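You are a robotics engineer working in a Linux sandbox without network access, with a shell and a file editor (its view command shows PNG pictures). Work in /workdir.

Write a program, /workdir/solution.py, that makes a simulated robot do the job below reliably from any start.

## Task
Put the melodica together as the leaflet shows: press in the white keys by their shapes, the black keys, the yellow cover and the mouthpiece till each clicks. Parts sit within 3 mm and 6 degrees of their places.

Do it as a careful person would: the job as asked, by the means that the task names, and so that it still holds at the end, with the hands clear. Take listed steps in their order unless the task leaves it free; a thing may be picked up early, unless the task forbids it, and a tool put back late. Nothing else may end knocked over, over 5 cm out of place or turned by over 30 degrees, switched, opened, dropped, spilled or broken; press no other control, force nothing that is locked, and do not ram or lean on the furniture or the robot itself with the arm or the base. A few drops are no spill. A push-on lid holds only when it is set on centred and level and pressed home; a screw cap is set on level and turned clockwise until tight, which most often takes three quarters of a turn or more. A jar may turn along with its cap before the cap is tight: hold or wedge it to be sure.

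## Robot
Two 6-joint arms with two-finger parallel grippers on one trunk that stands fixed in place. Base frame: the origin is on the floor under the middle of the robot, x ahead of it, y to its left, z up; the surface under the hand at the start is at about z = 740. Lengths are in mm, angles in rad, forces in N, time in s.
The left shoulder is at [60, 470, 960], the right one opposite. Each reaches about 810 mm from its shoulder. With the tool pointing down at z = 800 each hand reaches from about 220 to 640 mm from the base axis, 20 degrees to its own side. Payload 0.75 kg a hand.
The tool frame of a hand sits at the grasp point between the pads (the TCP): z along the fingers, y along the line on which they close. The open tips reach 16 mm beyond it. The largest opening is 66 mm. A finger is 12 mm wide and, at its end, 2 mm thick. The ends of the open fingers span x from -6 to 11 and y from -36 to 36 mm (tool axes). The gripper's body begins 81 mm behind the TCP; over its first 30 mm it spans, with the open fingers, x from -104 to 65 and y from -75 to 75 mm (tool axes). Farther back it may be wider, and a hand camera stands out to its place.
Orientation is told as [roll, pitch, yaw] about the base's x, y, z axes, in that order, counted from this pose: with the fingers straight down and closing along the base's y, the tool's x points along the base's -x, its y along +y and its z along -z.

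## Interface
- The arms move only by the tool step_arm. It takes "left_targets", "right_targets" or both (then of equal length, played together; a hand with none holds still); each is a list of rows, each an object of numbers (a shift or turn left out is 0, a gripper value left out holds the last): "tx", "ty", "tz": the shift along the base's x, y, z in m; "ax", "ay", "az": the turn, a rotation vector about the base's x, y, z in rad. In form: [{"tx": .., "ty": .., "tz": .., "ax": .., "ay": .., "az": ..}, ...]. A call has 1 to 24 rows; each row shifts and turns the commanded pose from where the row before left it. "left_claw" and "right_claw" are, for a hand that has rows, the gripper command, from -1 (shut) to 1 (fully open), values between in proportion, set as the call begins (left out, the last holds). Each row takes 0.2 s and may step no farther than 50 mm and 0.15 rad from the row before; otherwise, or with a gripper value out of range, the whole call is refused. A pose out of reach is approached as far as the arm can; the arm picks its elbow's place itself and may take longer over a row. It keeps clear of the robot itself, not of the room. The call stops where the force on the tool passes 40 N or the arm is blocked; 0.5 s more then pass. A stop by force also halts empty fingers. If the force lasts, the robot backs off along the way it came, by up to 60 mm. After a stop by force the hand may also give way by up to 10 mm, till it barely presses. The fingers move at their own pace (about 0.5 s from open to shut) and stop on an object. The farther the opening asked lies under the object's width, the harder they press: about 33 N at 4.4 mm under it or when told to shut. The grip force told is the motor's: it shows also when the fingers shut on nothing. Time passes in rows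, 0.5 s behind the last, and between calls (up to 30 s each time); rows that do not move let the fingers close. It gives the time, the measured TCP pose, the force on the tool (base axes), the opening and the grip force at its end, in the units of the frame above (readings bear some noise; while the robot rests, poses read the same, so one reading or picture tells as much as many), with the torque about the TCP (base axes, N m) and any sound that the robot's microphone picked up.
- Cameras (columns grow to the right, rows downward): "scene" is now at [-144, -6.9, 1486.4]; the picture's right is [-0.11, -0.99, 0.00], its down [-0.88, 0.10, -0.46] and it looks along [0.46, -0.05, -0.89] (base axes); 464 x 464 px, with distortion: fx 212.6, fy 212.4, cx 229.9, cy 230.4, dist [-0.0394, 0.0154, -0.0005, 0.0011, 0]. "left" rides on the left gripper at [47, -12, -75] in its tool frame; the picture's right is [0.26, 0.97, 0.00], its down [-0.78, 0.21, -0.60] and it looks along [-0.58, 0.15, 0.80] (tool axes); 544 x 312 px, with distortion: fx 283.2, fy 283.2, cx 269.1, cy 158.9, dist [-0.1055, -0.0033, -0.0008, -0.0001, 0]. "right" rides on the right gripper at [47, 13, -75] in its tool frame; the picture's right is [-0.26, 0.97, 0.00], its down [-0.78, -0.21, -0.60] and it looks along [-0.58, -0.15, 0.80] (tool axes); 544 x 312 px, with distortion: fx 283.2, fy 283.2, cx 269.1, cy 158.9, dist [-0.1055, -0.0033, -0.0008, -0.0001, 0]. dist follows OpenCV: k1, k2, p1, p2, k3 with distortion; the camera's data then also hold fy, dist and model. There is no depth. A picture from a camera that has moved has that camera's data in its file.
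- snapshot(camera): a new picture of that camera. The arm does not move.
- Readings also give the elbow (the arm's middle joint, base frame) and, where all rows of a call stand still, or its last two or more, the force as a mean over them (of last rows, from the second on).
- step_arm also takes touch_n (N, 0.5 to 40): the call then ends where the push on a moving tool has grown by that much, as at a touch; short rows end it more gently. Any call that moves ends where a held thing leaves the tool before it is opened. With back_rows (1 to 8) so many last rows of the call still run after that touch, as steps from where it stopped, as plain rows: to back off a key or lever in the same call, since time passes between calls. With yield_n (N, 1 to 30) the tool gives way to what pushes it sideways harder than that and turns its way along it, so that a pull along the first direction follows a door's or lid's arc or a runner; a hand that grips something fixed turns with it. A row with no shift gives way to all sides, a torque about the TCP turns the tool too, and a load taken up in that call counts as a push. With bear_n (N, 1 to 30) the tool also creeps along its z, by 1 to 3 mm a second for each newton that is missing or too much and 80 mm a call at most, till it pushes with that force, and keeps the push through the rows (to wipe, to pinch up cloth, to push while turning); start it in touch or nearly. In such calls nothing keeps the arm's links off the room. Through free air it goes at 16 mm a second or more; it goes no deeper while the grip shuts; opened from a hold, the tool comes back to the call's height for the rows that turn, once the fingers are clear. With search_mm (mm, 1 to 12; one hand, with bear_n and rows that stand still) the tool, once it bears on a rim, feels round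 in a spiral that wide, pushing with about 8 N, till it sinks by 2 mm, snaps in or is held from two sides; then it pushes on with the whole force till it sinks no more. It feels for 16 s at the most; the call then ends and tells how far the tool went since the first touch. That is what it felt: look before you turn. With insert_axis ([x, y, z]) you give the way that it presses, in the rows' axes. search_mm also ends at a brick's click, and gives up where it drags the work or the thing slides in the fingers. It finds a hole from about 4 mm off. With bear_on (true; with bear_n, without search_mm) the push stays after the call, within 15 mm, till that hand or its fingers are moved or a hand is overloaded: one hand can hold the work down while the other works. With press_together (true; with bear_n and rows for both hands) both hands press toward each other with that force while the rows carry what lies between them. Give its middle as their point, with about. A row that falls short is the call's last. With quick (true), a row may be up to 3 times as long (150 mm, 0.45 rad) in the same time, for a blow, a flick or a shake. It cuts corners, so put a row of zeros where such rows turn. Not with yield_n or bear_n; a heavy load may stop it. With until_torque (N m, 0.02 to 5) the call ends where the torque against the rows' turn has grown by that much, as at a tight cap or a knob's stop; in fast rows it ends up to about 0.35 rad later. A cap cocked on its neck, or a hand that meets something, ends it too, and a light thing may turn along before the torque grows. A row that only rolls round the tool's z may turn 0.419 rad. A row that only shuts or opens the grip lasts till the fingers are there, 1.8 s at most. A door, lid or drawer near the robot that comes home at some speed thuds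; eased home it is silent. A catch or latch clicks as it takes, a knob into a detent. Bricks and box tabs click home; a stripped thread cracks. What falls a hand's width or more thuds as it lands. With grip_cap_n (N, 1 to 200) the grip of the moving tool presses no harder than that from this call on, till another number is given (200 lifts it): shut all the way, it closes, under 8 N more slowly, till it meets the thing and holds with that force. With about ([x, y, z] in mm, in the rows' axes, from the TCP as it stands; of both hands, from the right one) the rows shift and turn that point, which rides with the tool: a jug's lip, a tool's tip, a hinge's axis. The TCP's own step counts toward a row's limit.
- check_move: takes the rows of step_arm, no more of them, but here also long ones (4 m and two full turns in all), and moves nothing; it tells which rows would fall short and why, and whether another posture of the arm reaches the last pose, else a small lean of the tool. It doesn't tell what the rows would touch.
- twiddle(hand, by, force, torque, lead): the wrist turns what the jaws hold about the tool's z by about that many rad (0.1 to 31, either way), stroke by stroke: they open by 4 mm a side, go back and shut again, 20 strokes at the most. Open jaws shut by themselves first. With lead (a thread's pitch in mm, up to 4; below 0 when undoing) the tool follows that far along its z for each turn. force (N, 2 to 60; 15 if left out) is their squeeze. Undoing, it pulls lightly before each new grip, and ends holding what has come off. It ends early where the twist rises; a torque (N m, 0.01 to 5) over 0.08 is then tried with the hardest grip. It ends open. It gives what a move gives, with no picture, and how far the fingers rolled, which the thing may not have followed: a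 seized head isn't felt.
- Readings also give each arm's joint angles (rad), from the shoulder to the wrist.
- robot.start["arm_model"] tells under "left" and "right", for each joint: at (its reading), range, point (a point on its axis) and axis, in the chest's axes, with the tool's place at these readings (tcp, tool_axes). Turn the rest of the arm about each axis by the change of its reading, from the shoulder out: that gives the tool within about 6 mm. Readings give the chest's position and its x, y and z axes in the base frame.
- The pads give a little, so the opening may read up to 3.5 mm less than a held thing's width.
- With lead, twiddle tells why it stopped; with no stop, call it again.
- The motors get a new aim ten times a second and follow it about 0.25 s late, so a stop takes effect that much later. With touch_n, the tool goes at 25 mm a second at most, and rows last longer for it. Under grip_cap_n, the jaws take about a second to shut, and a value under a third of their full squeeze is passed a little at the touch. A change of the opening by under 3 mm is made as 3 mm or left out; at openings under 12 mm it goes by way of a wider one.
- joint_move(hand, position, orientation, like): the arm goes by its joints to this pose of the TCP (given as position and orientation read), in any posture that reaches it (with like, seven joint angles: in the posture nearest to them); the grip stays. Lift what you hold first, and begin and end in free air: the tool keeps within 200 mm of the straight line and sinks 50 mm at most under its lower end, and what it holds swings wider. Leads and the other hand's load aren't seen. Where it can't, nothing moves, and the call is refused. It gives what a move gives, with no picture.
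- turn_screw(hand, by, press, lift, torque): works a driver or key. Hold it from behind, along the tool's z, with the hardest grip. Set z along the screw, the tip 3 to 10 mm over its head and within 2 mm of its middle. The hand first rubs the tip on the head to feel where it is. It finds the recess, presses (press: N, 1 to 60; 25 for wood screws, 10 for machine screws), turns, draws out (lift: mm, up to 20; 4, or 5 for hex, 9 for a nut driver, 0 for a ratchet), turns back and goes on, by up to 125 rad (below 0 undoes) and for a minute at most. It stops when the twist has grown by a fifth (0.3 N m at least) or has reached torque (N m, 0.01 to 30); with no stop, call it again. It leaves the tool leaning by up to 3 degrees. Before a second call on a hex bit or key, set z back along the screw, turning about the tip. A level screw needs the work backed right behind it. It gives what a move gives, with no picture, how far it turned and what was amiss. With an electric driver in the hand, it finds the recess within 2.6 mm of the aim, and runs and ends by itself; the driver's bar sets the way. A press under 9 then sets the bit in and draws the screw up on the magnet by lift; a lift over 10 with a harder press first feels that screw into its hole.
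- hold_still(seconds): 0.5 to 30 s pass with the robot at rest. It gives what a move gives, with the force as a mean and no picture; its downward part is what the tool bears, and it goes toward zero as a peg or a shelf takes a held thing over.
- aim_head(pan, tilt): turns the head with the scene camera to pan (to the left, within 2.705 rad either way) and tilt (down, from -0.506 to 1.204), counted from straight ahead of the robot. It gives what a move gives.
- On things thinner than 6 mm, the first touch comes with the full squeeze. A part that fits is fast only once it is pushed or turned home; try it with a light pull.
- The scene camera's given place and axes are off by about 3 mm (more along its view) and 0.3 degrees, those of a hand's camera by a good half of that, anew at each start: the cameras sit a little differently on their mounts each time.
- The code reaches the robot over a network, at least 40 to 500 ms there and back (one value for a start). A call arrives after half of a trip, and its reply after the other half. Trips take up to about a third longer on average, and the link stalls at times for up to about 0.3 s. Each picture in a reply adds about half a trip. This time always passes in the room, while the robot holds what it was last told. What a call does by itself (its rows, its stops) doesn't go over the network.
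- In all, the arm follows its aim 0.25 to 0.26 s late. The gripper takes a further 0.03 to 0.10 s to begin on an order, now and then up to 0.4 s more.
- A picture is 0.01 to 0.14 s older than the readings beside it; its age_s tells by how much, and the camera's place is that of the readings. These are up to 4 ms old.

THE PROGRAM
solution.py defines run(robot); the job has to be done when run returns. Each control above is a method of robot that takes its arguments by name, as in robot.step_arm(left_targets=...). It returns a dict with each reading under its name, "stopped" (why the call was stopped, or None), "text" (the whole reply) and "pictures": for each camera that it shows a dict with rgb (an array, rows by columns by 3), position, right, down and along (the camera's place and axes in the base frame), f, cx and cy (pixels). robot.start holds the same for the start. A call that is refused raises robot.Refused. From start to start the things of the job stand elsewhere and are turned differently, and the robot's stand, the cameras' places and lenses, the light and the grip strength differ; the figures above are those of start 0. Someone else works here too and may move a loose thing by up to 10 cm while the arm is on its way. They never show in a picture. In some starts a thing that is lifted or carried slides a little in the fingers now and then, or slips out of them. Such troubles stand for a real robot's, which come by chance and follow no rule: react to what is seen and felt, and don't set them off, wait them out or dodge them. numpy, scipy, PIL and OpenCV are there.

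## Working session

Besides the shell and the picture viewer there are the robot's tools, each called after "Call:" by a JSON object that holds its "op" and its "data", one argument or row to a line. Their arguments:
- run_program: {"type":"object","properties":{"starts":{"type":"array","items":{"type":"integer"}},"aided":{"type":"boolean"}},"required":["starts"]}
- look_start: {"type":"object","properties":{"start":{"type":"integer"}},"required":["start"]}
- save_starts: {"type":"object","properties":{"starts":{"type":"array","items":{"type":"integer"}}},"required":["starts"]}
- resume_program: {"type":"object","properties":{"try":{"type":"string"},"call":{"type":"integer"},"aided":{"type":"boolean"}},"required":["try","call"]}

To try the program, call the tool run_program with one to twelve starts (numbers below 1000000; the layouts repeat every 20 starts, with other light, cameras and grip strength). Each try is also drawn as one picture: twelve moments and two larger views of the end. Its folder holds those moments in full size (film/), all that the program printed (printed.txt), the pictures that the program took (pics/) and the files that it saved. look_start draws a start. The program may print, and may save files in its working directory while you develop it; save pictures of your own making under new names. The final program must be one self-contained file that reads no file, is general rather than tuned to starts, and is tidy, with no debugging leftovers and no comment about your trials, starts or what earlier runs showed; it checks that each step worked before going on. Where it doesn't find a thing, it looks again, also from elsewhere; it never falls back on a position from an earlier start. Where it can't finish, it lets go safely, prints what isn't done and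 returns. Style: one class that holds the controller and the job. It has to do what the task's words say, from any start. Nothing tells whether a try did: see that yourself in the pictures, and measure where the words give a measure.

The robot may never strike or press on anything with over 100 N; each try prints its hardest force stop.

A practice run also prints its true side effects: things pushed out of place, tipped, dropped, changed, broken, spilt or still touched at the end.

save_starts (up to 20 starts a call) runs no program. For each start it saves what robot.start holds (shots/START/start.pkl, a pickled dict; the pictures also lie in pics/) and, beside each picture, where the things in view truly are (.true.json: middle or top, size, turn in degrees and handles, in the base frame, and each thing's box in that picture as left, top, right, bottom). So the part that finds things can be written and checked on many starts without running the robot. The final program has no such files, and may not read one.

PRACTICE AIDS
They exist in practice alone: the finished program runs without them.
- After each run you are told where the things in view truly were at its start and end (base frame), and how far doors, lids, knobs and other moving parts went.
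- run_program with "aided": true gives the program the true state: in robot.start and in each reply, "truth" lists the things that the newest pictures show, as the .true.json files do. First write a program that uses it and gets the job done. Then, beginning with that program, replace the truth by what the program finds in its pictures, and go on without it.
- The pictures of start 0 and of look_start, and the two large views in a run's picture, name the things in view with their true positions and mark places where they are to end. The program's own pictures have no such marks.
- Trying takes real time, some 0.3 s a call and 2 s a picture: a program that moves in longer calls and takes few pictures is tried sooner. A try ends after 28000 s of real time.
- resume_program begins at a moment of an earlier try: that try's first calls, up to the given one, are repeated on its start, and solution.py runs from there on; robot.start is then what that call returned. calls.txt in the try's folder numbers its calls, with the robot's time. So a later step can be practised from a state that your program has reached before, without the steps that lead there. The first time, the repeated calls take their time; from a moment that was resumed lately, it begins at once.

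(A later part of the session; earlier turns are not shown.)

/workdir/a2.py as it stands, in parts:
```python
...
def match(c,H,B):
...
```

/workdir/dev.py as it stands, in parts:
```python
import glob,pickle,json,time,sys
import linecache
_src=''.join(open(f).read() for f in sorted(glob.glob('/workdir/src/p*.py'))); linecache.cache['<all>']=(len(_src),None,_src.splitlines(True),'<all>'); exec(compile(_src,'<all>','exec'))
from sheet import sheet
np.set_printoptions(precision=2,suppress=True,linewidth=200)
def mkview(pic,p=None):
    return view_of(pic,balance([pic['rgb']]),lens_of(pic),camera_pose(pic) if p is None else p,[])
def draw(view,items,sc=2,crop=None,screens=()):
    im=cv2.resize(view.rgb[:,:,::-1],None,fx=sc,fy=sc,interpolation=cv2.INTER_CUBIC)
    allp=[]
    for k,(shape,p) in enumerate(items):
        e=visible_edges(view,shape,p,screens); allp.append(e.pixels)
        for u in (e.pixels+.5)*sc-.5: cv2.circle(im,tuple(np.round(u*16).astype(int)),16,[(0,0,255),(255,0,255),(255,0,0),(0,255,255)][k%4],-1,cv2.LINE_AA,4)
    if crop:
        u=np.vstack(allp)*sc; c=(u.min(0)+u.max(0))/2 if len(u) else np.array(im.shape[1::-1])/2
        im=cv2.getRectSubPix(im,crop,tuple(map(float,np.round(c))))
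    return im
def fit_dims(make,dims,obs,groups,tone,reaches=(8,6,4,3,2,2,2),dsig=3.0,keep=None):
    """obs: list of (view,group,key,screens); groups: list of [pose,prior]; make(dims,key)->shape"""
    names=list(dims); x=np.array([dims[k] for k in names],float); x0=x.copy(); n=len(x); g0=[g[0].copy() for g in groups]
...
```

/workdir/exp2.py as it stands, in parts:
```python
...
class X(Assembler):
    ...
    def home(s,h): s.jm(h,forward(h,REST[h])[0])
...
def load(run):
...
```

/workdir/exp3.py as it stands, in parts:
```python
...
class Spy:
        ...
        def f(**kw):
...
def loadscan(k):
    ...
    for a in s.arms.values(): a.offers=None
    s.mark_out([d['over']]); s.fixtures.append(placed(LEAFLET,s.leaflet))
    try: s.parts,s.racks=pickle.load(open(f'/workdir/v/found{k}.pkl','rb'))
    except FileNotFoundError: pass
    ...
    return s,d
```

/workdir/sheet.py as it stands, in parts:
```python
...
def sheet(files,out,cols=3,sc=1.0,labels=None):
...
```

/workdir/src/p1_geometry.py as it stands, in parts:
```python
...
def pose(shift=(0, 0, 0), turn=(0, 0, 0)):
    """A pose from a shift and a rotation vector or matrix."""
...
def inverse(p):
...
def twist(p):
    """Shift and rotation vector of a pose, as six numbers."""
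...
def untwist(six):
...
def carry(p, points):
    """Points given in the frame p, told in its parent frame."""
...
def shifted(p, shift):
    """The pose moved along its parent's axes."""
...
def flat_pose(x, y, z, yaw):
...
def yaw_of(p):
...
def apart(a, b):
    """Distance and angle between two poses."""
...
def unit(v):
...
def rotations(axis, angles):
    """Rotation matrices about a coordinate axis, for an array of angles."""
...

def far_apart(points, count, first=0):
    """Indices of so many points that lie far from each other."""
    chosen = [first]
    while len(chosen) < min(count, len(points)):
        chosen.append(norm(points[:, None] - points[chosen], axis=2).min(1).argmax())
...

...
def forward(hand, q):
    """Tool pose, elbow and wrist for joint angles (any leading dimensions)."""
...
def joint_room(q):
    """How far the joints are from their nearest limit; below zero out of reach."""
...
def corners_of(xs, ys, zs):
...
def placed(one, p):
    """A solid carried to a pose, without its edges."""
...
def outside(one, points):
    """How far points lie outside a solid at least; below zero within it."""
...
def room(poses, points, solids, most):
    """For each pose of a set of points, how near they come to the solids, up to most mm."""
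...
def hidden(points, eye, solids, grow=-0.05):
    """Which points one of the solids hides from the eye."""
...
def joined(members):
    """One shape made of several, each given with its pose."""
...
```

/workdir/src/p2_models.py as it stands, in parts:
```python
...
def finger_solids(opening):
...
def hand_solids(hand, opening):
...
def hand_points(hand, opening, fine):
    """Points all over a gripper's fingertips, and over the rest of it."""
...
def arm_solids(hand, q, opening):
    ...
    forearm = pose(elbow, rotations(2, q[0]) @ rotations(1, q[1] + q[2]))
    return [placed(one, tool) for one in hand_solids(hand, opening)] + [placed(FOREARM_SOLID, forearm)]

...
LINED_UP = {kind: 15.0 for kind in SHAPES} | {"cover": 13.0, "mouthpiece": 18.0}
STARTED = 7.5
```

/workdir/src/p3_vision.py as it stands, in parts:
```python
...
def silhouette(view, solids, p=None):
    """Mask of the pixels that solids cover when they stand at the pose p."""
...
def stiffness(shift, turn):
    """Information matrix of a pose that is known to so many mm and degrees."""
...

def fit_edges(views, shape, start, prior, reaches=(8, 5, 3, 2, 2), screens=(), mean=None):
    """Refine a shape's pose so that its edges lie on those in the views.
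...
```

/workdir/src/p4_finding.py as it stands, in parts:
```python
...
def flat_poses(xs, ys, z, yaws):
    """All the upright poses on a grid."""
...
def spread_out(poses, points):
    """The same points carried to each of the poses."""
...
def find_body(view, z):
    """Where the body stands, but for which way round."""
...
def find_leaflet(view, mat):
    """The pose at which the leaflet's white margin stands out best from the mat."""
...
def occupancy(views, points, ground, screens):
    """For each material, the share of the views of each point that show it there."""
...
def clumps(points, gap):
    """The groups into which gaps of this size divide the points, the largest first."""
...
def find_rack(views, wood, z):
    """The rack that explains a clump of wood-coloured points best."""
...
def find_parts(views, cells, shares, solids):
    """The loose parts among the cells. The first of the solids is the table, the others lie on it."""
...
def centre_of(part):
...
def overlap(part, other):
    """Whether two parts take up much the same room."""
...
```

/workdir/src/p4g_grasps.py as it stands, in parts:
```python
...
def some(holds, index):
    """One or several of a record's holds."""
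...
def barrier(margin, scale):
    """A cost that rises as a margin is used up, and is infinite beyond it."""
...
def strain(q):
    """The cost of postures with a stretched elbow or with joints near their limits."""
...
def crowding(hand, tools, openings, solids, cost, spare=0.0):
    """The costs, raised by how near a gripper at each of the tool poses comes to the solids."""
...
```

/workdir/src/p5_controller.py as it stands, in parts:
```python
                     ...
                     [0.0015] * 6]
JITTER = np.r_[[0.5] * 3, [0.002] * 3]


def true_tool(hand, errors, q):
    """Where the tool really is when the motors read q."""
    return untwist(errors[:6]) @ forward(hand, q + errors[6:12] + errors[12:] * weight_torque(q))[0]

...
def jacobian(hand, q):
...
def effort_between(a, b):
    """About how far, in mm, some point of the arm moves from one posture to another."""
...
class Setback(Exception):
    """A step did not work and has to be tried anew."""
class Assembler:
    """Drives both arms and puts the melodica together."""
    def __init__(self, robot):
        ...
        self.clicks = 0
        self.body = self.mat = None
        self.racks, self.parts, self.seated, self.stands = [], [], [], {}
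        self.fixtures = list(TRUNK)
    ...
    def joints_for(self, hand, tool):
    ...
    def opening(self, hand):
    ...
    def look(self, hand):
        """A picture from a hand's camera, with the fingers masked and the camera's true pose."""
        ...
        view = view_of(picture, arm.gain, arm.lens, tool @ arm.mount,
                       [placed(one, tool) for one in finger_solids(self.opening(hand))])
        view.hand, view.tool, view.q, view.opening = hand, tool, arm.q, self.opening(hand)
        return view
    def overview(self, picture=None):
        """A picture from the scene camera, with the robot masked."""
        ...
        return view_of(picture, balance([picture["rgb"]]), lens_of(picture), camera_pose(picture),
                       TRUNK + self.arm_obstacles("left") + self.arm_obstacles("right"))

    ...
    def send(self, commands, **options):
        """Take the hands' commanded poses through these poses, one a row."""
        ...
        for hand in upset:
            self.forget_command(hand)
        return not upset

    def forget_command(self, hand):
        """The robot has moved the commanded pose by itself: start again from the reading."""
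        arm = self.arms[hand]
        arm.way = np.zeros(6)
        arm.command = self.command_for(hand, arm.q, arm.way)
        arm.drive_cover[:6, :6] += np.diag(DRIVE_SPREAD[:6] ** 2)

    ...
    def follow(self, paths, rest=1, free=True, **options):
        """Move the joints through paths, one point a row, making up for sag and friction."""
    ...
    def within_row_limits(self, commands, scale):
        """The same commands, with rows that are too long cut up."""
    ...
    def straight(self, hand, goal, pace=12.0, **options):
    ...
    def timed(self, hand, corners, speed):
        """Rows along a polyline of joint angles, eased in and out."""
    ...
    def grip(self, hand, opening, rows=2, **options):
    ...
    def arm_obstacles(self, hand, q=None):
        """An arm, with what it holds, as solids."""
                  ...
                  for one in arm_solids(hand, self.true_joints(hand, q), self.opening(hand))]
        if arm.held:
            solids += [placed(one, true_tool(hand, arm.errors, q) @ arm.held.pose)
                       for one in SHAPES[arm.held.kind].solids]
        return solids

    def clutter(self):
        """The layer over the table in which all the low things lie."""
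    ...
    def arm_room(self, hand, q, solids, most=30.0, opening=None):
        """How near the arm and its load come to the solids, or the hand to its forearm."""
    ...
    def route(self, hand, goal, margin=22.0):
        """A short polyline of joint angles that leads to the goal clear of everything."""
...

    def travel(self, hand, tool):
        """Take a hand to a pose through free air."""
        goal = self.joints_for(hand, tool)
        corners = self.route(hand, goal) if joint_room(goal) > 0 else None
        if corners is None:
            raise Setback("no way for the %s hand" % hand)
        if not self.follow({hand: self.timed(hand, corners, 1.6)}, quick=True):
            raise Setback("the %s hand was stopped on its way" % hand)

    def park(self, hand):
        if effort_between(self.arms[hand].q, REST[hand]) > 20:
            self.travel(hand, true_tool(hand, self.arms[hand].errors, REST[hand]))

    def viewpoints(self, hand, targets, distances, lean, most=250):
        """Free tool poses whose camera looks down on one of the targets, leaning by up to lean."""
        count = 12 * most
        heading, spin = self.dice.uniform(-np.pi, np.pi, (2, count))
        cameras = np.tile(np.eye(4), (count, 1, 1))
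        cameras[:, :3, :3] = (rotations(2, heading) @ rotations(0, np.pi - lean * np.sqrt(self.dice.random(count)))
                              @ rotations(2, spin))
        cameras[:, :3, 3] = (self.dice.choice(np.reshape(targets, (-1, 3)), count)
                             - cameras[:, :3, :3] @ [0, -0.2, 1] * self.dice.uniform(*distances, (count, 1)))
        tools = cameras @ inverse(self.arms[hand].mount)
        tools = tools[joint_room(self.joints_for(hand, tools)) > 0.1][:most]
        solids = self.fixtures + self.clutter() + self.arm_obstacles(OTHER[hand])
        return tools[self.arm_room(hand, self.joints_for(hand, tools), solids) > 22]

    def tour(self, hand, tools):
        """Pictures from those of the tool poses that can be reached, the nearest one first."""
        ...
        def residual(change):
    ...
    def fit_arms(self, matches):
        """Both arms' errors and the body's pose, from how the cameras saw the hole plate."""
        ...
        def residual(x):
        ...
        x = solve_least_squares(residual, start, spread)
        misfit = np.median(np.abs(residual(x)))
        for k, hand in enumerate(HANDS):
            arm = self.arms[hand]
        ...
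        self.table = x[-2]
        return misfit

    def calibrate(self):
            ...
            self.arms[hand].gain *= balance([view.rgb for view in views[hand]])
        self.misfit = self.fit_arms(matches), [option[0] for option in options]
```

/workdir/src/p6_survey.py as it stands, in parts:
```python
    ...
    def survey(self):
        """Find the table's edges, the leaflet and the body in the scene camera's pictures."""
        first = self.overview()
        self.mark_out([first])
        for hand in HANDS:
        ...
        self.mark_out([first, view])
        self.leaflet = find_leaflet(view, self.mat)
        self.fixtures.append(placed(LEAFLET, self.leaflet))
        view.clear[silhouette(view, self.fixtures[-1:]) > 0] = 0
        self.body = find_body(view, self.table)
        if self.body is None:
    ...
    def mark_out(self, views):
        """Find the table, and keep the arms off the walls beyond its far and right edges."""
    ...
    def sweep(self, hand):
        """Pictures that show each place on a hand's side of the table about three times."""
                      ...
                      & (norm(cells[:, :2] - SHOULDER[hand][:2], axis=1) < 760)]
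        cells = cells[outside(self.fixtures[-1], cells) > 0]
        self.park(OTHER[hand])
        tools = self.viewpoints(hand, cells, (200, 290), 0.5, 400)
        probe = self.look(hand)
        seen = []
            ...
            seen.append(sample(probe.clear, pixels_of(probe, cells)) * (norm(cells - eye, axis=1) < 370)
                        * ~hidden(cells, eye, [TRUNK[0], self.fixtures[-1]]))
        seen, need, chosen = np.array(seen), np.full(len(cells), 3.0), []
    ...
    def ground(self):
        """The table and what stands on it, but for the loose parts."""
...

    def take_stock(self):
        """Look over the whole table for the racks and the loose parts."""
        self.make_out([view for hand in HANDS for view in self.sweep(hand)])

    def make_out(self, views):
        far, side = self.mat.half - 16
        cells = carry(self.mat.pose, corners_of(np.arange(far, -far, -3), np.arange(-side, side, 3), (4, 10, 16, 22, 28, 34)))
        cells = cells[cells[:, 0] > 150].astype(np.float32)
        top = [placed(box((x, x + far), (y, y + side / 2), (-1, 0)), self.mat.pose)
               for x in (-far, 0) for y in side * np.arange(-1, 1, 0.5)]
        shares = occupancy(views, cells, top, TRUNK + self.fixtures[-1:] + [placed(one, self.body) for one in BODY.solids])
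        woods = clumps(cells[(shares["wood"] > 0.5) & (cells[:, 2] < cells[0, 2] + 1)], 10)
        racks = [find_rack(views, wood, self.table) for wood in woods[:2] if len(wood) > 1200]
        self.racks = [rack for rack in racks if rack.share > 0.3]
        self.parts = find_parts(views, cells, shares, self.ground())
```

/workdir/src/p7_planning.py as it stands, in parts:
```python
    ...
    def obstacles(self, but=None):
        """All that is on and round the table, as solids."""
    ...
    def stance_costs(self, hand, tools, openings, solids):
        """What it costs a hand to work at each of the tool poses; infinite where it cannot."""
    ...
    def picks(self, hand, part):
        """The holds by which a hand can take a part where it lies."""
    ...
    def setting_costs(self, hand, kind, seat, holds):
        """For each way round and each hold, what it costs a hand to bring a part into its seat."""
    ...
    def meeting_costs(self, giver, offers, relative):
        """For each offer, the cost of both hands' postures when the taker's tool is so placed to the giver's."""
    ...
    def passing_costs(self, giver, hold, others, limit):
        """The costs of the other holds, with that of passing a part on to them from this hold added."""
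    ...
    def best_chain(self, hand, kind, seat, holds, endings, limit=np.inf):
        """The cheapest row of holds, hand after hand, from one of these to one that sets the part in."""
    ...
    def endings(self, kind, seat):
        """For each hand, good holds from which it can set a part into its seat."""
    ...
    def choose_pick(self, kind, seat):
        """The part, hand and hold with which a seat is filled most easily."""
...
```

```bash
cd /workdir && cat > src/p8_handling.py <<'EOF'

    # ------------------------------------------------------------ handling parts

    def above(self, hand, tool):
        """The tool pose, raised till the hand and its load are over all the low things."""
        gap = self.arm_room(hand, self.joints_for(hand, tool), self.clutter(), 10)[0]
        return shifted(tool, (10 - gap) * UP)

    def rise(self, hand):
        goal = self.above(hand, self.tool(hand))
        if apart(goal, self.tool(hand))[0] > 3:
            self.straight(hand, goal, free=False)

    def settle(self, hand, goal, within=1.2):
        """Go straight to a pose, and again while the readings put the tool beside it."""
        for _ in range(4):
            if not self.straight(hand, goal):
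                raise Setback("the %s hand was stopped" % hand)
            if apart(self.tool(hand), goal)[0] < within:
                break

    def let_go(self, hand, opening):
        """Open the fingers and draw them back."""
        self.arms[hand].held = None
        self.grip(hand, opening, 3)
        self.straight(hand, self.tool(hand) @ pose(-45 * UP), 9, free=False)
        self.rise(hand)

    def take(self, hand, part, hold, solids):
        """Close a hand on a part, steering by its own camera."""
        views, expected = [], part.pose
        prior = seen_from(stiffness((2, 2, 0.3), (1, 1, 4)), inverse(expected) @ pose(centre_of(part)))
        screens = [one for one in solids if outside(one, carry(expected, SHAPES[part.kind].corners)).min() < 25]
        self.grip(hand, hold.opening + 14, 1)
        self.travel(hand, self.above(hand, expected @ hold.pose @ STAND_OFF))
        try:
            for back, within in ((24, 3), (0, 1.2)):
                views.append(self.look(hand))
                fit = max((fit_edges(views, SHAPES[part.kind], part.pose, prior, reaches, screens, expected)
                           for reaches in ((14, 9, 5, 3, 2), (5, 3, 2))), key=lambda fit: fit.share)
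                self.note("take", hand, fit.share, fit.count, twist(inverse(expected @ hold.pose) @ fit.pose @ hold.pose) * U, pic=(views[-1:], [(SHAPES[part.kind], fit.pose)]))
                if fit.share < 0.42:
                    raise Setback("the part is not where it was")
                part.pose = fit.pose
                self.grip(hand, hold.opening, 1)
                self.settle(hand, part.pose @ hold.pose @ pose(-back * UP), within)
            slip = twist(inverse(part.pose @ hold.pose @ pose(TIP)) @ self.tool(hand) @ pose(TIP))
            self.grip(hand, 0, 4)
            self.note("grip", slip * U, self.opening(hand), hold.width)
            if abs(self.opening(hand) + 1.2 - hold.width) > 3.5:
                raise Setback("the fingers missed the part")
        except Setback:
            self.let_go(hand, hold.opening)
            raise
        self.arms[hand].held = Record(kind=part.kind, width=hold.width, pose=inverse(
            hold.pose @ pose(TIP) @ untwist(slip * [1, 0, 1, 0, 1, 0]) @ pose(-TIP)))

    def pick_up(self, hand, part, hold):
        """Take a part from where it lies and lift it clear."""
        try:
            self.take(hand, part, hold, self.obstacles(part)[1:])
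        except Setback:
            part.failures += 1
            self.doubts.append(centre_of(part))
            raise
        self.parts = [other for other in self.parts if other is not part]
        self.rise(hand)
        self.track_held(hand, [self.look(hand)])

    def hold_of(self, hand):
        """The hold that a hand has, as a record of one."""
        held = self.arms[hand].held
        return Record(pose=inverse(held.pose)[None], width=np.array([held.width]), cost=np.zeros(1))

    def track_held(self, hand, views):
        """Measure anew how a part sits between a hand's fingers."""
        held, tip = self.arms[hand].held, self.tool(hand) @ pose(TIP)
        prior = seen_from(stiffness((2, 0.1, 0.5), (0.3, 3, 0.3)), inverse(held.pose) @ pose(TIP))
        fits = []
        for turn, x, z in itertools.product((0, 0.2, -0.2, 0.45, -0.45), (0, 7, -7), (0, 5)):
            start = tip @ pose((x, 0, z), (0, turn, 0)) @ pose(-TIP) @ held.pose
            fits += [fit_edges(views, SHAPES[held.kind], start, prior, reaches) for reaches in ((12, 8, 5, 3, 2), (5, 3, 2))]
            best = max(fits, key=lambda fit: fit.share)
            if best.share > 0.65:
                break
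        self.note("held", hand, len(fits), best.share, best.count, twist(inverse(tip) @ best.pose @ inverse(held.pose) @ pose(TIP)) * U, pic=(views, [(SHAPES[held.kind], best.pose), (self.work(), self.body)]))
        if best.share > 0.4:
            held.pose = inverse(self.tool(hand)) @ best.pose
        return best.share > 0.4

    def hand_over(self, giver, hold):
        """Pass the part to the other hand, which takes it by this hold."""
        taker, held, offers = OTHER[giver], self.arms[giver].held, self.offers(giver)
        relative = held.pose @ hold.pose
        cost = self.meeting_costs(giver, offers, relative) + 0.1 * (
            self.meeting_costs(giver, offers, relative @ STAND_OFF) + strain(self.joints_for(giver, offers.pose @ STAND_OFF)))
        for tool in offers.pose[np.argsort(cost)[:np.isfinite(cost).sum()]]:
            q = self.joints_for(taker, tool @ relative @ [np.eye(4), STAND_OFF])
            forearm = self.arm_obstacles(giver, self.joints_for(giver, tool))[:1]
            if (self.arm_room(taker, q, self.fixtures + forearm).min() > 15
                    and self.arm_room(giver, self.joints_for(giver, tool), self.fixtures + self.clutter())[0] > 12):
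                break
        else:
            raise Setback("the hands cannot meet")
        self.travel(giver, tool)
        self.track_held(giver, [self.look(giver)])
        if np.isinf(self.passing_costs(giver, some(self.hold_of(giver), 0), some(hold, None), np.inf)[0]):
            raise Setback("the part has shifted in the fingers")
        hold.opening = hold.width + 12
        self.take(taker, Record(kind=held.kind, pose=self.tool(giver) @ held.pose), hold, [])
        self.let_go(giver, held.width + 10)
        self.track_held(taker, [self.look(taker)])

    def put_down(self, hand):
        """Lay what a hand holds on a free spot of the table."""
        held, count = self.arms[hand].held, 3000
        tools = np.tile(np.eye(4), (count, 1, 1))
        heading, spin = self.dice.uniform(-np.pi, np.pi, (2, count))
        tools[:, :3, :3] = rotations(2, heading) @ rotations(0, np.pi - self.dice.uniform(0, 0.7, count)) @ rotations(2, spin)
        points = carry(held.pose, SHAPES[held.kind].points[::4])
        tools[:, :2, 3] = self.dice.uniform((280, 0), (480, 520), (count, 2)) * [1, SIDE[hand]]
        tools[:, 2, 3] = self.table + 1.5 - spread_out(tools, points)[..., 2].min(1)
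        solids = self.obstacles()
        cost = (self.stance_costs(hand, tools, held.width + 12, solids) + np.ptp(spread_out(tools, points)[..., 2], axis=1) / 5
                + barrier(room(tools, points, solids[1:], 50) - 3, 15))
        if np.isinf(cost.min()):
            raise Setback("there is no room to put the part down")
        goal = tools[cost.argmin()]
        self.travel(hand, self.above(hand, goal))
        self.straight(hand, goal, 8, free=False)
        self.doubts.append(goal[:3, 3])
        self.let_go(hand, held.width + 12)

    def holder(self):
        return next((hand for hand in HANDS if self.arms[hand].held), None)

    def fetch(self, kind, seat):
        """Get a part into a hand that can set it into the seat."""
        if not self.holder():
            while self.doubts:
                self.look_about(self.doubts.pop())
            if not any(part.kind == kind for part in self.parts):
                self.take_stock()
            choice = self.choose_pick(kind, seat)
            if not choice:
                raise Setback("no such part is within reach")
            part, hand, chain = choice
            self.note("PICK", kind, hand, centre_of(part), part.pose[2, :3], chain.cost, *[(carry(h.pose, TIP), h.pose[:3, 2]) for h in chain.holds])
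            self.pick_up(hand, part, chain.holds[0])
        for _ in range(4):
            hand = self.holder()
            chain = self.best_chain(hand, kind, seat, self.hold_of(hand), self.endings(kind, seat))
            self.note("CHAIN", hand, chain.cost, *[(carry(h.pose, TIP), h.pose[:3, 2]) for h in chain.holds])
            if len(chain.holds) == 1:
                return hand
            if not chain.holds:
                break
            self.hand_over(hand, chain.holds[1])
        self.put_down(self.holder())
        raise Setback("the part could not be set from that hold")
EOF
cat > src/p9_fitting.py <<'EOF'

    # ------------------------------------------------------------ watching the body

    def work(self):
        """The body with the parts that are in it, as one shape."""
        return assembled(len(self.seated))

    def body_prior(self, shift, turn):
        return dict(prior=stiffness((shift, shift, 0.2), (0.06, 0.06, turn)),
                    mean=flat_pose(*self.body[:2, 3], self.table, yaw_of(self.body)))

    def watch(self, hands):
        """Pictures from the hands. The first tells where the body is; the others are set right by the body."""
        views, holder = [self.look(hand) for hand in hands], self.holder()
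        screens = self.load_solids(holder, self.tool(holder)) if holder else []
        fit = max((fit_edges(views, self.work(), self.body, reaches=reaches, screens=screens, **self.body_prior(4, 2))
                   for reaches in ((14, 9, 5, 3), (4, 3))), key=lambda fit: fit.share)
        before = self.body
        self.body = fit.pose
        fits = [fit_edges([view], self.work(), self.body, reaches=(4, 3, 2), screens=screens, **self.body_prior(0.4, 0.1))
                for view in views]
        self.note("body", fit.share, twist(inverse(before) @ fits[0].pose) * U, [(f.share, f.count) for f in fits], twist(inverse(fits[0].pose) @ fits[-1].pose) * U)
        if max(fit.share for fit in fits) < 0.4:
            self.body_astray = True
            raise Setback("the body is not where it was")
        self.body = fits[0].pose
        for view, fit in zip(views, fits):
            view.pose = self.body @ inverse(fit.pose) @ view.pose
        return views

    def post_watch(self, hand, kind, p, postures):
        """Take a hand to where its camera adds most to the other's view of a part, and is out of its way."""
        other, shape = OTHER[hand], SHAPES[kind]
        if self.opening(hand) < 50:
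            self.grip(hand, FULL_OPENING, 1)
        solids = sum((self.arm_obstacles(other, q) for q in postures), [])
        centre = carry(p, CENTRES[kind])
        tools = self.viewpoints(hand, centre, (130, 260), 1.15, 150, solids)
        if not len(tools):
            raise Setback("the %s camera cannot get at the seat" % hand)
        first = true_tool(other, self.arms[other].errors, postures[-1])
        screens = [placed(one, first) for one in hand_solids(other, 14)] + self.ground()[1:5]
        ray = unit((first @ self.arms[other].mount)[:3, 3] - centre)
        eyes = (tools @ self.arms[hand].mount)[:, :3, 3]
        points = carry(p, shape.points[::6])
        shown = np.array([1 - hidden(points, eye, screens).mean() for eye in eyes])
        merit = shown ** 2 * (0.2 + norm(np.cross(unit(eyes - centre), ray), axis=1)) / norm(eyes - centre, axis=1)
        effort = effort_between(self.joints_for(hand, tools), self.arms[hand].q)
        self.travel(hand, tools[(merit / (2500 + effort)).argmax()])

    def find_body_again(self):
        """Look for a body that has been moved, first from above and then from near by."""
        for hand in HANDS:
            self.park(hand)
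        rough = find_body(self.overview(), self.table)
        if rough is None:
            raise Setback("the body was not found")
        rough = rough @ pose(turn=np.pi * UP * (rough[:2, 0] @ self.body[:2, 0] < 0))
        hand = OTHER[self.holder() or "left"]
        tools = self.viewpoints(hand, rough[:3, 3], (240, 320), 0.6)
        views = self.tour(hand, tools[far_apart(tools[:, :3, 3], 3)])
        fit = max((fit_edges(views, self.work(), start, stiffness((10, 10, 0.2), (0.06, 0.06, 4)), (12, 8, 5, 3, 2))
                   for start in rough @ flat_poses((-10, 0, 10), (-10, 0, 10), 0, [0])), key=lambda fit: fit.share)
        if fit.share < 0.35:
            raise Setback("the body was not made out")
        self.body, self.body_astray = fit.pose, False

    # ------------------------------------------------------------ setting parts in

    def push(self, ways, forces):
        """Push with each hand its way, a little harder each time, till a click is heard."""
        starts, clicks = {hand: self.tool(hand) for hand in ways}, self.clicks
        for force in forces:
            commands = {}
            for hand, way in ways.items():
                gone = (self.tool(hand) - starts[hand])[:3, 3] @ way
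                q = self.joints_for(hand, shifted(starts[hand], gone * way))
                lead = force * way @ jacobian(hand, q)[:3] / JOINT_STIFFNESS
                commands[hand] = [self.command_for(hand, q + share * lead, np.zeros(6)) for share in PULSE]
            self.send(self.within_row_limits(commands, 1))
            self.note("push", force, self.clicks - clicks, *[(self.tool(h) - starts[h])[:3, 3] @ self.body[:3, :3] for h in ways], self.reading["stopped"])
            if self.clicks > clicks or max(apart(self.tool(hand), starts[hand])[0] for hand in ways) > 20:
                break

    def brace(self, hand):
        """Set a hand's open fingers against the body's far end, in line with the socket."""
        tools = []
        for tilt, turn, height in itertools.product(np.arange(-10, 41, 10) * DEG, (0, np.pi), (22, 27)):
            tool = pose((0, SOCKET[1, 3], height), rotations(1, tilt) @ FINGERS_DOWN @ rotations(2, turn)) @ pose(-TIP)
            tips = carry(tool, hand_points(hand, 40, True)[0])
            tools.append(shifted(tool, (BODY.corners[:, 0].max() - tips[tips[:, 2] < BODY_Z, 0].min(), 0, 0)))
        clear = self.body @ shifted(np.array(tools), (7, 0, 0))
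        cost = self.stance_costs(hand, clear, 40, self.obstacles()) + clear[:, 2, 3] / 5 + 8 * clear[:, 2, 2]
        if np.isinf(cost.min()):
            raise Setback("the body's far end is out of reach")
        self.grip(hand, 40, 1)
        self.travel(hand, self.above(hand, clear[cost.argmin()]))
        self.settle(hand, clear[cost.argmin()], 2)
        self.straight(hand, self.body @ shifted(tools[cost.argmin()], (0.5, 0, 0)), 3, free=False)

    def ways_in(self, hand, kind):
        """Which way a hand pushes a part home, and the other hand the body if it would slide."""
        way = self.body[:3, :3] @ INWARD[kind]
        return {hand: way, OTHER[hand]: -way} if kind == "mouthpiece" else {hand: way}

    def insert(self, hand, seat):
        """Line the held part up with its seat, start it there and let go."""
        held = self.arms[hand].held
        kind, cameras = held.kind, (hand, OTHER[hand])
        seat = seat @ SYMMETRY[kind][self.setting_costs(hand, kind, seat, self.hold_of(hand)).argmin()]

        def goal(out):
            return self.body @ shifted(seat, -out * INWARD[kind]) @ inverse(held.pose)

        def offsets():
            return misfit(kind, inverse(self.body @ seat) @ self.tool(hand) @ held.pose)

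        def measure():
            if not self.track_held(hand, self.watch(cameras)):
                raise Setback("the part was not made out in the fingers")
            self.note("  off", offsets(), twist(inverse(self.body @ seat) @ self.tool(hand) @ held.pose) * U)
            return offsets()

        hover, clicks = self.above(hand, goal(LINED_UP[kind])), self.clicks
        self.travel(hand, hover)
        self.post_watch(OTHER[hand], kind, goal(STARTED) @ held.pose, self.joints_for(hand, np.array([hover, goal(0)])))
        measure()
        if np.isinf(self.setting_costs(hand, kind, seat, self.hold_of(hand)).min()):
            raise Setback("the part has shifted in the fingers")
        self.settle(hand, goal(LINED_UP[kind] + 2), 3)
        measure()
        if kind == "mouthpiece":
            self.brace(OTHER[hand])
            cameras = [hand]
        for _ in range(8):
            for tries in range(6):
                self.straight(hand, goal(LINED_UP[kind]), 6)
                self.note("  line", offsets())
                if offsets()[1] < 0.6 + 0.12 * tries:
                    break
            self.straight(hand, goal(3), 4, free=False)
            out, beside = measure()
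            if STARTED - 1 < out < LINED_UP[kind] - 3.5 and beside < 1.2:
                self.push(self.ways_in(hand, kind), [9])
                out, beside = measure()
            if self.clicks > clicks or out < STARTED + 0.5 and beside < 1.8:
                break
        else:
            self.straight(hand, goal(LINED_UP[kind]), 6)
            raise Setback("the part did not find its seat")
        self.standing = clicks
        if self.clicks == clicks and np.isfinite(crowding(hand, goal(0)[None], held.width, self.obstacles(), np.zeros(1))[0]):
            self.push(self.ways_in(hand, kind), FORCES if kind == "mouthpiece" else FORCES[:2])
        self.let_go(hand, held.width + 6)

    def inspect(self, hand, kind, seat):
        """How far out of its seat a part stands; None if it is not in it."""
        views, shape = self.watch((hand, OTHER[hand])), SHAPES[kind]
        loose = np.abs(INWARD[kind]) > 0
        prior = stiffness(np.where(loose, 4, 0.3), np.where(np.arange(3) == LENGTHWISE[kind], 0.3, 2))
        fit = max((fit_edges(views, shape, self.body @ shifted(seat, -out * INWARD[kind]), prior, (5, 3, 2), self.ground()[1:])
                   for out in (0, 3, 6, 9)), key=lambda fit: fit.share)
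        out, beside = misfit(kind, inverse(self.body @ seat) @ fit.pose)
        self.note("inspect", fit.share, fit.count, out, beside, twist(inverse(self.body @ seat) @ fit.pose) * U, pic=(views, [(shape, fit.pose)]))
        return out if fit.share > 0.4 and beside < 2.5 else None

    def press(self, kind, seat, out):
        """Press a standing part home with closed fingertips; tells which hand did it."""
        spot = carry(self.body @ seat, PRESS_SPOTS[kind] + out * UP)
        turns = [rotations(2, heading) @ rotations(0, lean) @ rotations(2, spin) @ FINGERS_DOWN for heading, lean, spin
                 in itertools.product(np.arange(8) * np.pi / 4, (0, 0.2, 0.4), np.arange(12) * np.pi / 6)]
        tools = np.array([pose(spot + 6 * UP, turn) for turn in turns]) @ pose(-TIP)
        costs = {hand: self.stance_costs(hand, tools, 0, self.obstacles()) + 30 * tools[:, 2, 2]
                 + effort_between(self.joints_for(hand, tools), self.arms[hand].q) / 300 for hand in HANDS}
        hand = min(HANDS, key=lambda hand: costs[hand].min())
        if np.isinf(costs[hand].min()):
            raise Setback("the seat is out of reach")
        tool = tools[costs[hand].argmin()]
        self.grip(hand, 0, 1)
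        self.travel(hand, self.above(hand, shifted(tool, 12 * UP)))
        self.settle(hand, tool, 1.5)
        self.straight(hand, shifted(tool, -8 * UP), 4, free=False)
        self.push({hand: -UP}, FORCES)
        self.straight(hand, shifted(tool, 30 * UP), free=False)
        self.grip(hand, 40)
        return hand

    def press_mouthpiece(self, seat, out):
        """Take the started mouthpiece by its outer end and push it home against the other hand."""
        part = Record(kind="mouthpiece", pose=self.body @ shifted(seat, -out * INWARD["mouthpiece"]))
        hand = "left" if self.body[1, 0] < 0 else "right"
        holds = self.picks(hand, Record(kind=part.kind, pose=self.body @ shifted(seat, 2 * INWARD[part.kind])))
        if not len(holds.cost):
            raise Setback("the mouthpiece is out of reach")
        self.brace(OTHER[hand])
        self.take(hand, part, some(holds, holds.cost.argmin()), self.ground()[1:])
        self.push(self.ways_in(hand, part.kind), FORCES)
        self.let_go(hand, self.arms[hand].held.width + 8)
        return hand

    def mount(self, kind, seat):
        """Put one part in, or go on with it, till it is heard and seen to be home."""
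        if self.body_astray:
            self.find_body_again()
        if self.standing is None:
            hand = self.fetch(kind, seat)
            self.insert(hand, seat)
        else:
            hand = self.face(kind, seat)
        for presses in range(3):
            if kind == "mouthpiece" or presses:
                self.rise(OTHER[hand])
                self.post_watch(OTHER[hand], kind, self.body @ seat, [self.arms[hand].q])
            out = self.inspect(hand, kind, seat)
            if out is None:
                self.standing = None
                self.doubts.append((self.body @ seat)[:3, 3])
                raise Setback("the part did not stay in its seat")
            if out < 2 and (self.clicks > self.standing or presses == 2):
                self.standing = None
                self.seated.append(Record(kind=kind, pose=seat))
                return
            if presses < 2:
                hand = self.press_mouthpiece(seat, out) if kind == "mouthpiece" else self.press(kind, seat, out)
        raise Setback("the part did not go home")

    def face(self, kind, seat):
        """Point both cameras at a seat; tells the nearer hand."""
        centre = carry(self.body @ seat, CENTRES[kind])
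        hand = "left" if centre[1] > 0 else "right"
        tools = self.viewpoints(hand, centre, (140, 220), 0.6, 40, [])
        if not len(tools):
            raise Setback("the %s camera cannot get at the seat" % hand)
        self.travel(hand, tools[0])
        self.post_watch(OTHER[hand], kind, self.body @ seat, [self.arms[hand].q])
        return hand

    # ------------------------------------------------------------ the job

    def persist(self, tries, step, *arguments):
        """Do a step, starting anew after each setback; tells the last setback if it never worked."""
        for _ in range(tries):
            try:
                for hand in HANDS:
                    self.rise(hand)
                step(*arguments)
                return None
            except (Setback, self.robot.Refused) as setback:
                trouble = str(setback)
                self.note("SETBACK", trouble)
        return trouble

    def assemble(self):
        """The whole job, in the leaflet's order."""
        trouble = self.persist(3, self.survey) or self.persist(3, self.calibrate) or self.persist(3, self.take_stock)
        for kind, seat in JOB:
            trouble = trouble or self.persist(8, self.mount, kind, seat)
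        self.finish(trouble)

    def finish(self, trouble):
        """Free the hands, take them clear and tell what is not done."""
        if self.holder():
            self.persist(3, self.put_down, self.holder())
        for hand in HANDS:
            self.persist(3, self.park, hand)
        if trouble:
            left = collections.Counter(NAMES[kind] for kind, _ in JOB[len(self.seated):])
            print("Stopped: %s. Not in place: %s." % (trouble, ", ".join("%d x %s" % (n, name) for name, n in left.items())))
        else:
            print("All parts are in place.")


def run(robot):
    Assembler(robot).assemble()
EOF
python - <<'EOF'
def sub(p,*pairs):
    p='/workdir/src/'+p; s=open(p).read()
    for a,b in zip(pairs[::2],pairs[1::2]):
        assert s.count(a)==1,(p,a,s.count(a)); s=s.replace(a,b)
    open(p,'w').write(s)
open('/workdir/ed.py','w').write('''import glob
def sub(p,*pairs):
    p=glob.glob('/workdir/src/'+p+'_*.py')[0]; s=open(p).read()
    for a,b in zip(pairs[::2],pairs[1::2]):
        assert s.count(a)==1,(p,a,s.count(a)); s=s.replace(a,b)
    open(p,'w').write(s)
def redef(p,name,text):
    """replace the def of that name (method or function) by text"""
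    import re
    p=glob.glob('/workdir/src/'+p+'_*.py')[0]; L=open(p).read().split('\\n')
    i=[k for k,l in enumerate(L) if re.match(r' {0,4}def %s\\('%name,l)]; assert len(i)==1,(name,i); i=i[0]; ind=len(L[i])-len(L[i].lstrip()); j=i+1
    while j<len(L) and (not L[j].strip() or len(L[j])-len(L[j].lstrip())>ind): j+=1
    while not L[j-1].strip(): j-=1
    open(p,'w').write('\\n'.join(L[:i]+text.strip('\\n').split('\\n')+L[j:]))
''')
from ed import *
sub('p2','''return [placed(one, tool) for one in hand_solids(hand, opening)] + [placed(FOREARM_SOLID, forearm)]''','''return [placed(FOREARM_SOLID, forearm)] + [placed(one, tool) for one in hand_solids(hand, opening)]''',
'''STARTED = 7.5
''','''STARTED = 7.5
PRESS_SPOTS = {kind: np.array([0.0, -17, 12]) for kind in TAIL} | {"black": 21 * UP, "cover": 8 * UP}
NAMES = {kind: "white key" for kind in TAIL} | {"black": "black key", "cover": "cover", "mouthpiece": "mouthpiece"}


@functools.lru_cache(2)
def assembled(count):
    """The body with the first so many parts in it, as one shape."""
    whole = joined([(BODY, np.eye(4)), (RIMS, np.eye(4))] + [(SHAPES[kind], seat) for kind, seat in JOB[:count]])
    whole.solids = [one for one in whole.solids if np.ptp(one.corners, axis=0).max() > PEG_LENGTH + 1]
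    return whole


def misfit(kind, p):
    """How far out of its seat a part is at the most, and how far beside it, from its pose in the seat's frame."""
    marks = np.array([(14, 0, 0), (-10, 0, 0)] if kind == "mouthpiece" else [(*peg, -4) for peg in PEGS[kind]])
    gaps = carry(p, marks) - marks
    out = -gaps @ INWARD[kind]
    return out.max(), norm(gaps + np.outer(out, INWARD[kind]), axis=1).max()
''')
sub('p3','''def fit_edges(''','''def seen_from(information, frame):
    """A pose's information matrix, given in the axes of a frame on the thing, in the thing's own axes."""
    back = inverse(frame)
    change = block_diag(back[:3, :3], back[:3, :3])
    change[:3, 3:] = np.cross(back[:3, 3], back[:3, :3].T).T
    return change.T @ information @ change


def fit_edges(''')
sub('p5','''JITTER = np.r_[[0.5] * 3, [0.002] * 3]
''','''JITTER = np.r_[[0.5] * 3, [0.002] * 3]
# Pushing: the joints' stiffness in N mm per rad, the forces tried in turn, and one push's course.
JOINT_STIFFNESS = np.array([50, 265, 227, 78, 37, 10.4]) * 1000
FORCES = (11, 17, 23, 29, 35)
PULSE = (0.2, 0.4, 0.6, 1, 1, 1, 0.5, 0.15, 0)
''',
'''        self.body = self.mat = None
''','''        self.body = self.mat = self.leaflet = self.standing = None
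        self.body_astray, self.doubts = False, []
''',
'''[placed(one, tool) for one in finger_solids(self.opening(hand))])''','''[placed(one, tool) for one in finger_solids(self.opening(hand))]
                       + [placed(one, self.tool(OTHER[hand])) for one in hand_solids(OTHER[hand], self.opening(OTHER[hand]))])''',
'''            self.forget_command(hand)
        return not upset
''','''            self.forget_command(hand)
        if upset: self.note("UPSET", self.reading["stopped"])
        for hand, arm in self.arms.items():
            if arm.held and self.opening(hand) < 4:
                arm.held = None
                self.doubts.append(self.tool(hand)[:3, 3])
                raise Setback("the part slipped out of the fingers")
        return not upset
''',
'''        if arm.held:
            solids += [placed(one, true_tool(hand, arm.errors, q) @ arm.held.pose)
                       for one in SHAPES[arm.held.kind].solids]
        return solids
''','''        return solids + self.load_solids(hand, true_tool(hand, arm.errors, q))

    def load_solids(self, hand, tool):
        held = self.arms[hand].held
        return [placed(one, tool @ held.pose) for one in SHAPES[held.kind].solids] if held else []
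''',
'''def viewpoints(self, hand, targets, distances, lean, most=250):''','''def viewpoints(self, hand, targets, distances, lean, most=250, solids=()):''',
'''solids = self.fixtures + self.clutter() + self.arm_obstacles(OTHER[hand])''','''solids = [*self.fixtures, *self.clutter(), *solids]''',
'''        misfit = np.median(np.abs(residual(x)))
''','','''        return misfit
''','','''self.misfit = self.fit_arms(matches), [option[0] for option in options]''','self.fit_arms(matches)',
'''TRUNK + self.arm_obstacles("left")''','''TRUNK + self.leaflet_solids + self.arm_obstacles("left")''',
'self.body = self.mat = self.leaflet = self.standing = None','self.body = self.mat = self.standing = None\n        self.leaflet_solids = []',
)
redef('p5','travel','''
    def travel(self, hand, tool):
        """Take a hand to a pose through free air; the other hand, if empty, makes way for it."""
        goal, other = self.joints_for(hand, tool), OTHER[hand]
        if joint_room(goal) <= 0:
            raise Setback("the %s hand does not reach there" % hand)
        idle = not self.arms[other].held and effort_between(self.arms[other].q, REST[other]) > 20
        if idle and self.arm_room(hand, goal, self.arm_obstacles(other))[0] < 20:
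            self.make_way(other, self.arm_obstacles(hand, goal))
        corners = self.route(hand, goal)
        if corners is None and idle:
            self.drive(other, self.route(other, REST[other]))
            corners = self.route(hand, goal)
        self.drive(hand, corners)

    def drive(self, hand, corners):
        if corners is None:
            raise Setback("there is no way for the %s hand" % hand)
        if not self.follow({hand: self.timed(hand, corners, 1.1 if self.arms[hand].held else 1.6)}, quick=True):
            raise Setback("the %s hand was stopped on its way" % hand)

    def make_way(self, hand, solids):
        """Draw a hand back toward its resting place till it is well clear of the solids."""
        stops = np.linspace(self.arms[hand].q, REST[hand], 6)[1:]
        solids = solids + self.arm_obstacles(OTHER[hand])
        free = (self.arm_room(hand, stops, solids, 70) > 60) & (self.arm_room(hand, stops, self.fixtures + self.clutter()) > 22)
        self.drive(hand, self.route(hand, stops[free][0] if free.any() else REST[hand]))
''')
sub('p6','''        self.leaflet = find_leaflet(view, self.mat)
        self.fixtures.append(placed(LEAFLET, self.leaflet))
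        view.clear[silhouette(view, self.fixtures[-1:]) > 0] = 0
''','''        self.leaflet_solids = [placed(LEAFLET, find_leaflet(view, self.mat))]
        self.fixtures += self.leaflet_solids
        view.clear[silhouette(view, self.leaflet_solids) > 0] = 0
''','''        first = self.overview()
''','''        self.leaflet_solids = []
        first = self.overview()
''','outside(self.fixtures[-1], cells)','outside(*self.leaflet_solids, cells)','[TRUNK[0], self.fixtures[-1]]','TRUNK[:1] + self.leaflet_solids')
redef('p6','take_stock','''
    def take_stock(self):
        """Look over the whole table for the racks and the loose parts."""
        views = [view for hand in HANDS for view in self.sweep(hand)]
        self.note("stock", views=views)
        cells, shares = self.materials_over(views, np.zeros(3), np.inf)
        woods = clumps(cells[(shares["wood"] > 0.5) & (cells[:, 2] < cells[0, 2] + 1)], 10)
        racks = [find_rack(views, wood, self.table) for wood in woods[:2] if len(wood) > 1200]
        self.racks = [rack for rack in racks if rack.share > 0.3]
        self.parts = find_parts(views, cells, shares, self.ground())
        for part in self.parts[::-1]:
            if part.kind in STANDS and part.pose[2, 3] > self.table + 11:
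                self.stands[part.kind] = [placed(one, flat_pose(*part.pose[:3, 3], yaw_of(part.pose))) for one in STANDS[part.kind]]

    def look_about(self, point):
        """Look anew at the parts that lie round a point."""
        point = np.r_[point[:2], self.table + 15]
        hand = "left" if point[1] > 0 else "right"
        self.grip(hand, FULL_OPENING, 1)
        self.park(OTHER[hand])
        tools = self.viewpoints(hand, point, (200, 270), 0.6)
        views = self.tour(hand, tools[far_apart((tools @ self.arms[hand].mount)[:, :3, 3], 5)])
        found = find_parts(views, *self.materials_over(views, point, 170), self.ground())
        for part in found:
            part.failures = max([old.failures for old in self.parts if overlap(part, old)], default=0)
        self.note("about", point, *[(p.kind, centre_of(p), p.share) for p in found], pic=(views, [(SHAPES[p.kind], p.pose) for p in found]))
        found = [part for part in found if norm(centre_of(part) - point) < 140]
        self.parts = found + [old for old in self.parts if norm(centre_of(old) - point) > 100
                              and not any(overlap(part, old) for part in found)]
''')
redef('p6','make_out','''
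    def materials_over(self, views, point, radius):
        """Cells over the table round a point, and how far the views agree on each material in them."""
        far, side = self.mat.half - 16
        cells = carry(self.mat.pose, corners_of(np.arange(far, -far, -3), np.arange(-side, side, 3), (4, 10, 16, 22, 28, 34)))
        cells = cells[(cells[:, 0] > 150) & (norm(cells[:, :2] - point[:2], axis=1) < radius)
                      & (outside(*self.leaflet_solids, cells) > 8)].astype(np.float32)
        top = [placed(box((x, x + far), (y, y + side / 2), (-1, 0)), self.mat.pose)
               for x in (-far, 0) for y in side * np.arange(-1, 1, 0.5)]
        return cells, occupancy(views, cells, top, TRUNK + self.leaflet_solids + [placed(one, self.body) for one in self.work().solids])
''')
sub('p1','''    chosen = [first]
''','''    chosen = [0][:len(points)]
''','def far_apart(points, count, first=0):','def far_apart(points, count):')
sub('p6','''        self.park(OTHER[hand])
        tools = self.viewpoints(hand, cells''','''        self.park(OTHER[hand])
        self.grip(hand, FULL_OPENING, 1)
        tools = self.viewpoints(hand, cells''')
EOF
cat > exp4.py <<'EOF'
from exp3 import *
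import dev,os
dev.U=U
def fmt(a):
    if isinstance(a,(float,np.floating)): return '%.2f'%a
    if isinstance(a,np.ndarray): return '['+' '.join('%.1f'%x for x in a.ravel())+']'
    if isinstance(a,(list,tuple)): return '('+' '.join(map(fmt,a))+')'
    return str(a)
def state(s): return {k:v for k,v in vars(s).items() if k not in('robot','reading')}
class X(Assembler):
    def note(s,*a,pic=None,views=None):
        n=s.robot.n
        print('#%d t%.0f'%(n,s.reading['time_s']),*map(fmt,a),file=open('trace.txt','a'))
        if a[0]=='SETBACK': print('#%d k%d'%(n,len(s.seated)),a[1],file=open('setbacks.txt','a'))
        if pic:
            os.makedirs('d',exist_ok=True); names={id(v):k for k,v in SHAPES.items()}
            V=[Record(**vars(v)|dict(rgb=cv2.imencode('.png',v.rgb)[1],clear=cv2.imencode('.png',v.clear)[1])) for v in pic[0]]
            pickle.dump(dict(views=V,items=[(names.get(id(sh),'work'),p) for sh,p in pic[1]],k=len(s.seated),body=s.body,held={h:s.arms[h].held for h in HANDS},tools={h:s.tool(h) for h in HANDS}),open('d/%d.pkl'%n,'wb'))
        if views: pickle.dump(dict(views=views,things=list(s.robot.things.values()),state=state(s),n=n),open('scan%s.pkl'%(n if s.seated else ''),'wb'))
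    def mark(s):
        os.makedirs('st',exist_ok=True); pickle.dump(state(s),open('st/%d.pkl'%s.robot.n,'wb')); s.note('MARK',len(s.seated),'cpu',time.process_time())
    def mount(s,kind,seat):
        s.mark(); Assembler.mount(s,kind,seat)
    def go_on(s,upto=19,tries=8):
        trouble=None
        for kind,seat in JOB[len(s.seated):upto]: trouble=trouble or s.persist(tries,s.mount,kind,seat)
        s.mark(); s.finish(trouble)
def resumed(robot,run,n):
    s=X.__new__(X); vars(s).update(pickle.load(open(f'/workdir/runs/{run}/st/{n}.pkl','rb'))); s.robot=Spy(robot); s.robot.n=n
    s.reading=robot.start
    if 'left_width' not in s.reading: s.reading=s.robot.hold_still(seconds=0.5)
    return s
def loadd(run,n):
    d=pickle.load(open(glob.glob(f'/workdir/runs/{run}/d/{n}.pkl')[0],'rb'))
    for v in d['views']: v.rgb=cv2.imdecode(v.rgb,-1); v.clear=cv2.imdecode(v.clear,-1)
    d['shapes']=[(assembled(d['k']) if k=='work' else SHAPES[k],p) for k,p in d['items']]
    return d
EOF
cat > sh.py <<'EOF'
from exp4 import *
run=sys.argv[1]; ims=[];lab=[]; sc=float(os.environ.get('SC',1.5))
for n in sys.argv[2:]:
    d=loadd(run,n)
    for v in d['views']: ims.append(draw(v,[] if os.environ.get('RAW') else d['shapes'],sc)); lab.append(n+v.hand[0])
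sheet(ims,'v/a.png',int(os.environ.get('C',2)),1,lab)
EOF
cat > mock.py <<'EOF'
from exp4 import *
class Mock:
    Refused=ZeroDivisionError; start=None
    def __init__(s,a): s.a=a; s.r=dict(left_width=66.,right_width=66.,time_s=0,text='',stopped=None); s.pics=0; s.cmd={h:a.arms[h].command for h in HANDS}; s.width=0
    def step_arm(s,**kw):
        s.r['text']=''; n=0
        for h in HANDS:
            for r in kw.get(h+'_targets',[]):
                s.cmd[h]=pose(s.cmd[h][:3,3]+1e3*np.array([r['tx'],r['ty'],r['tz']]),pose(turn=(r['ax'],r['ay'],r['az']))[:3,:3]@s.cmd[h][:3,:3])
            n=max(n,len(kw.get(h+'_targets',[])))
            s.r[h+'_position']=s.cmd[h][:3,3]; s.r[h+'_orientation']=Rotation.from_matrix(s.cmd[h][:3,:3]@FINGERS_DOWN).as_euler('xyz')
            if h+'_claw' in kw: s.r[h+'_width']=max((kw[h+'_claw']+1)*33,s.width)
        s.r['time_s']+=n*.2+.7
        return dict(s.r)
    def snapshot(s,camera):
        s.pics+=1; c=s.cmd[camera]@s.a.arms[camera].told_mount
        return dict(pictures={camera:dict(rgb=np.zeros((312,544,3),np.uint8),position=c[:3,3],right=c[:3,0],down=c[:3,1],along=c[:3,2])})
dev.fit_edges=lambda views,shape,start,*a,**k: Record(pose=start,share=.9,count=100)
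class M(X):
    def note(s,*a,**k): X.note(s,*a)
    def mark(s): pass
    def command_for(s,h,q,way): return forward(h,q)[0]
    def learn_drive(s,*a): pass
    def take(s,h,part,hold,*a):
        s.robot.r.width=hold.width-1.2; X.take(s,h,part,hold,*a); s.robot.r.width=0
    def push(s,ways,forces):
        X.push(s,ways,forces[:1]); s.clicks+=len(forces)>2 and s.dice.random()<.7
    def look_about(s,p): s.note('look about',p)
    def take_stock(s): s.note('stock')
if __name__=='__main__':
  for k in sys.argv[1:]:
    s,d=loadscan(k); s.__class__=M; os.makedirs(f'/workdir/v/mock{k}',exist_ok=True); os.chdir(f'/workdir/v/mock{k}'); os.system('rm -f *.txt')
    for h in HANDS: s.arms[h].command=forward(h,s.arms[h].q)[0]
    s.robot=Spy(Mock(s)); s.reading=s.robot.step_arm(); t=time.process_time(); s.go_on(tries=3)
    print(k,'cpu %.0f t %.0f calls %d pics %d'%(time.process_time()-t,s.reading['time_s'],s.robot.n,s.robot.r.pics),open('setbacks.txt').read().split('\n') if os.path.exists('setbacks.txt') else '')
EOF
python - <<'EOF'
s=open('/workdir/exp3.py').read()
s=s.replace("    s.mark_out([d['over']]); s.fixtures.append(placed(LEAFLET,s.leaflet))","    if 'over' in d: s.mark_out([d['over']]); s.leaflet_solids=[placed(LEAFLET,s.leaflet)]; s.fixtures+=s.leaflet_solids\n    s.standing=None; s.doubts=[]; s.body_astray=False")
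open('/workdir/exp3.py','w').write(s)
EOF
python mock.py 2 2>&1 | tail -12
```

```text
Stopped: there is no way for the right hand. Not in place: 2 x black key, 1 x cover, 1 x mouthpiece.
2 cpu 43 t 894 calls 731 pics 233 ['#718 k15 there is no way for the right hand', '#721 k15 there is no way for the right hand', '#724 k15 there is no way for the right hand', '']
```

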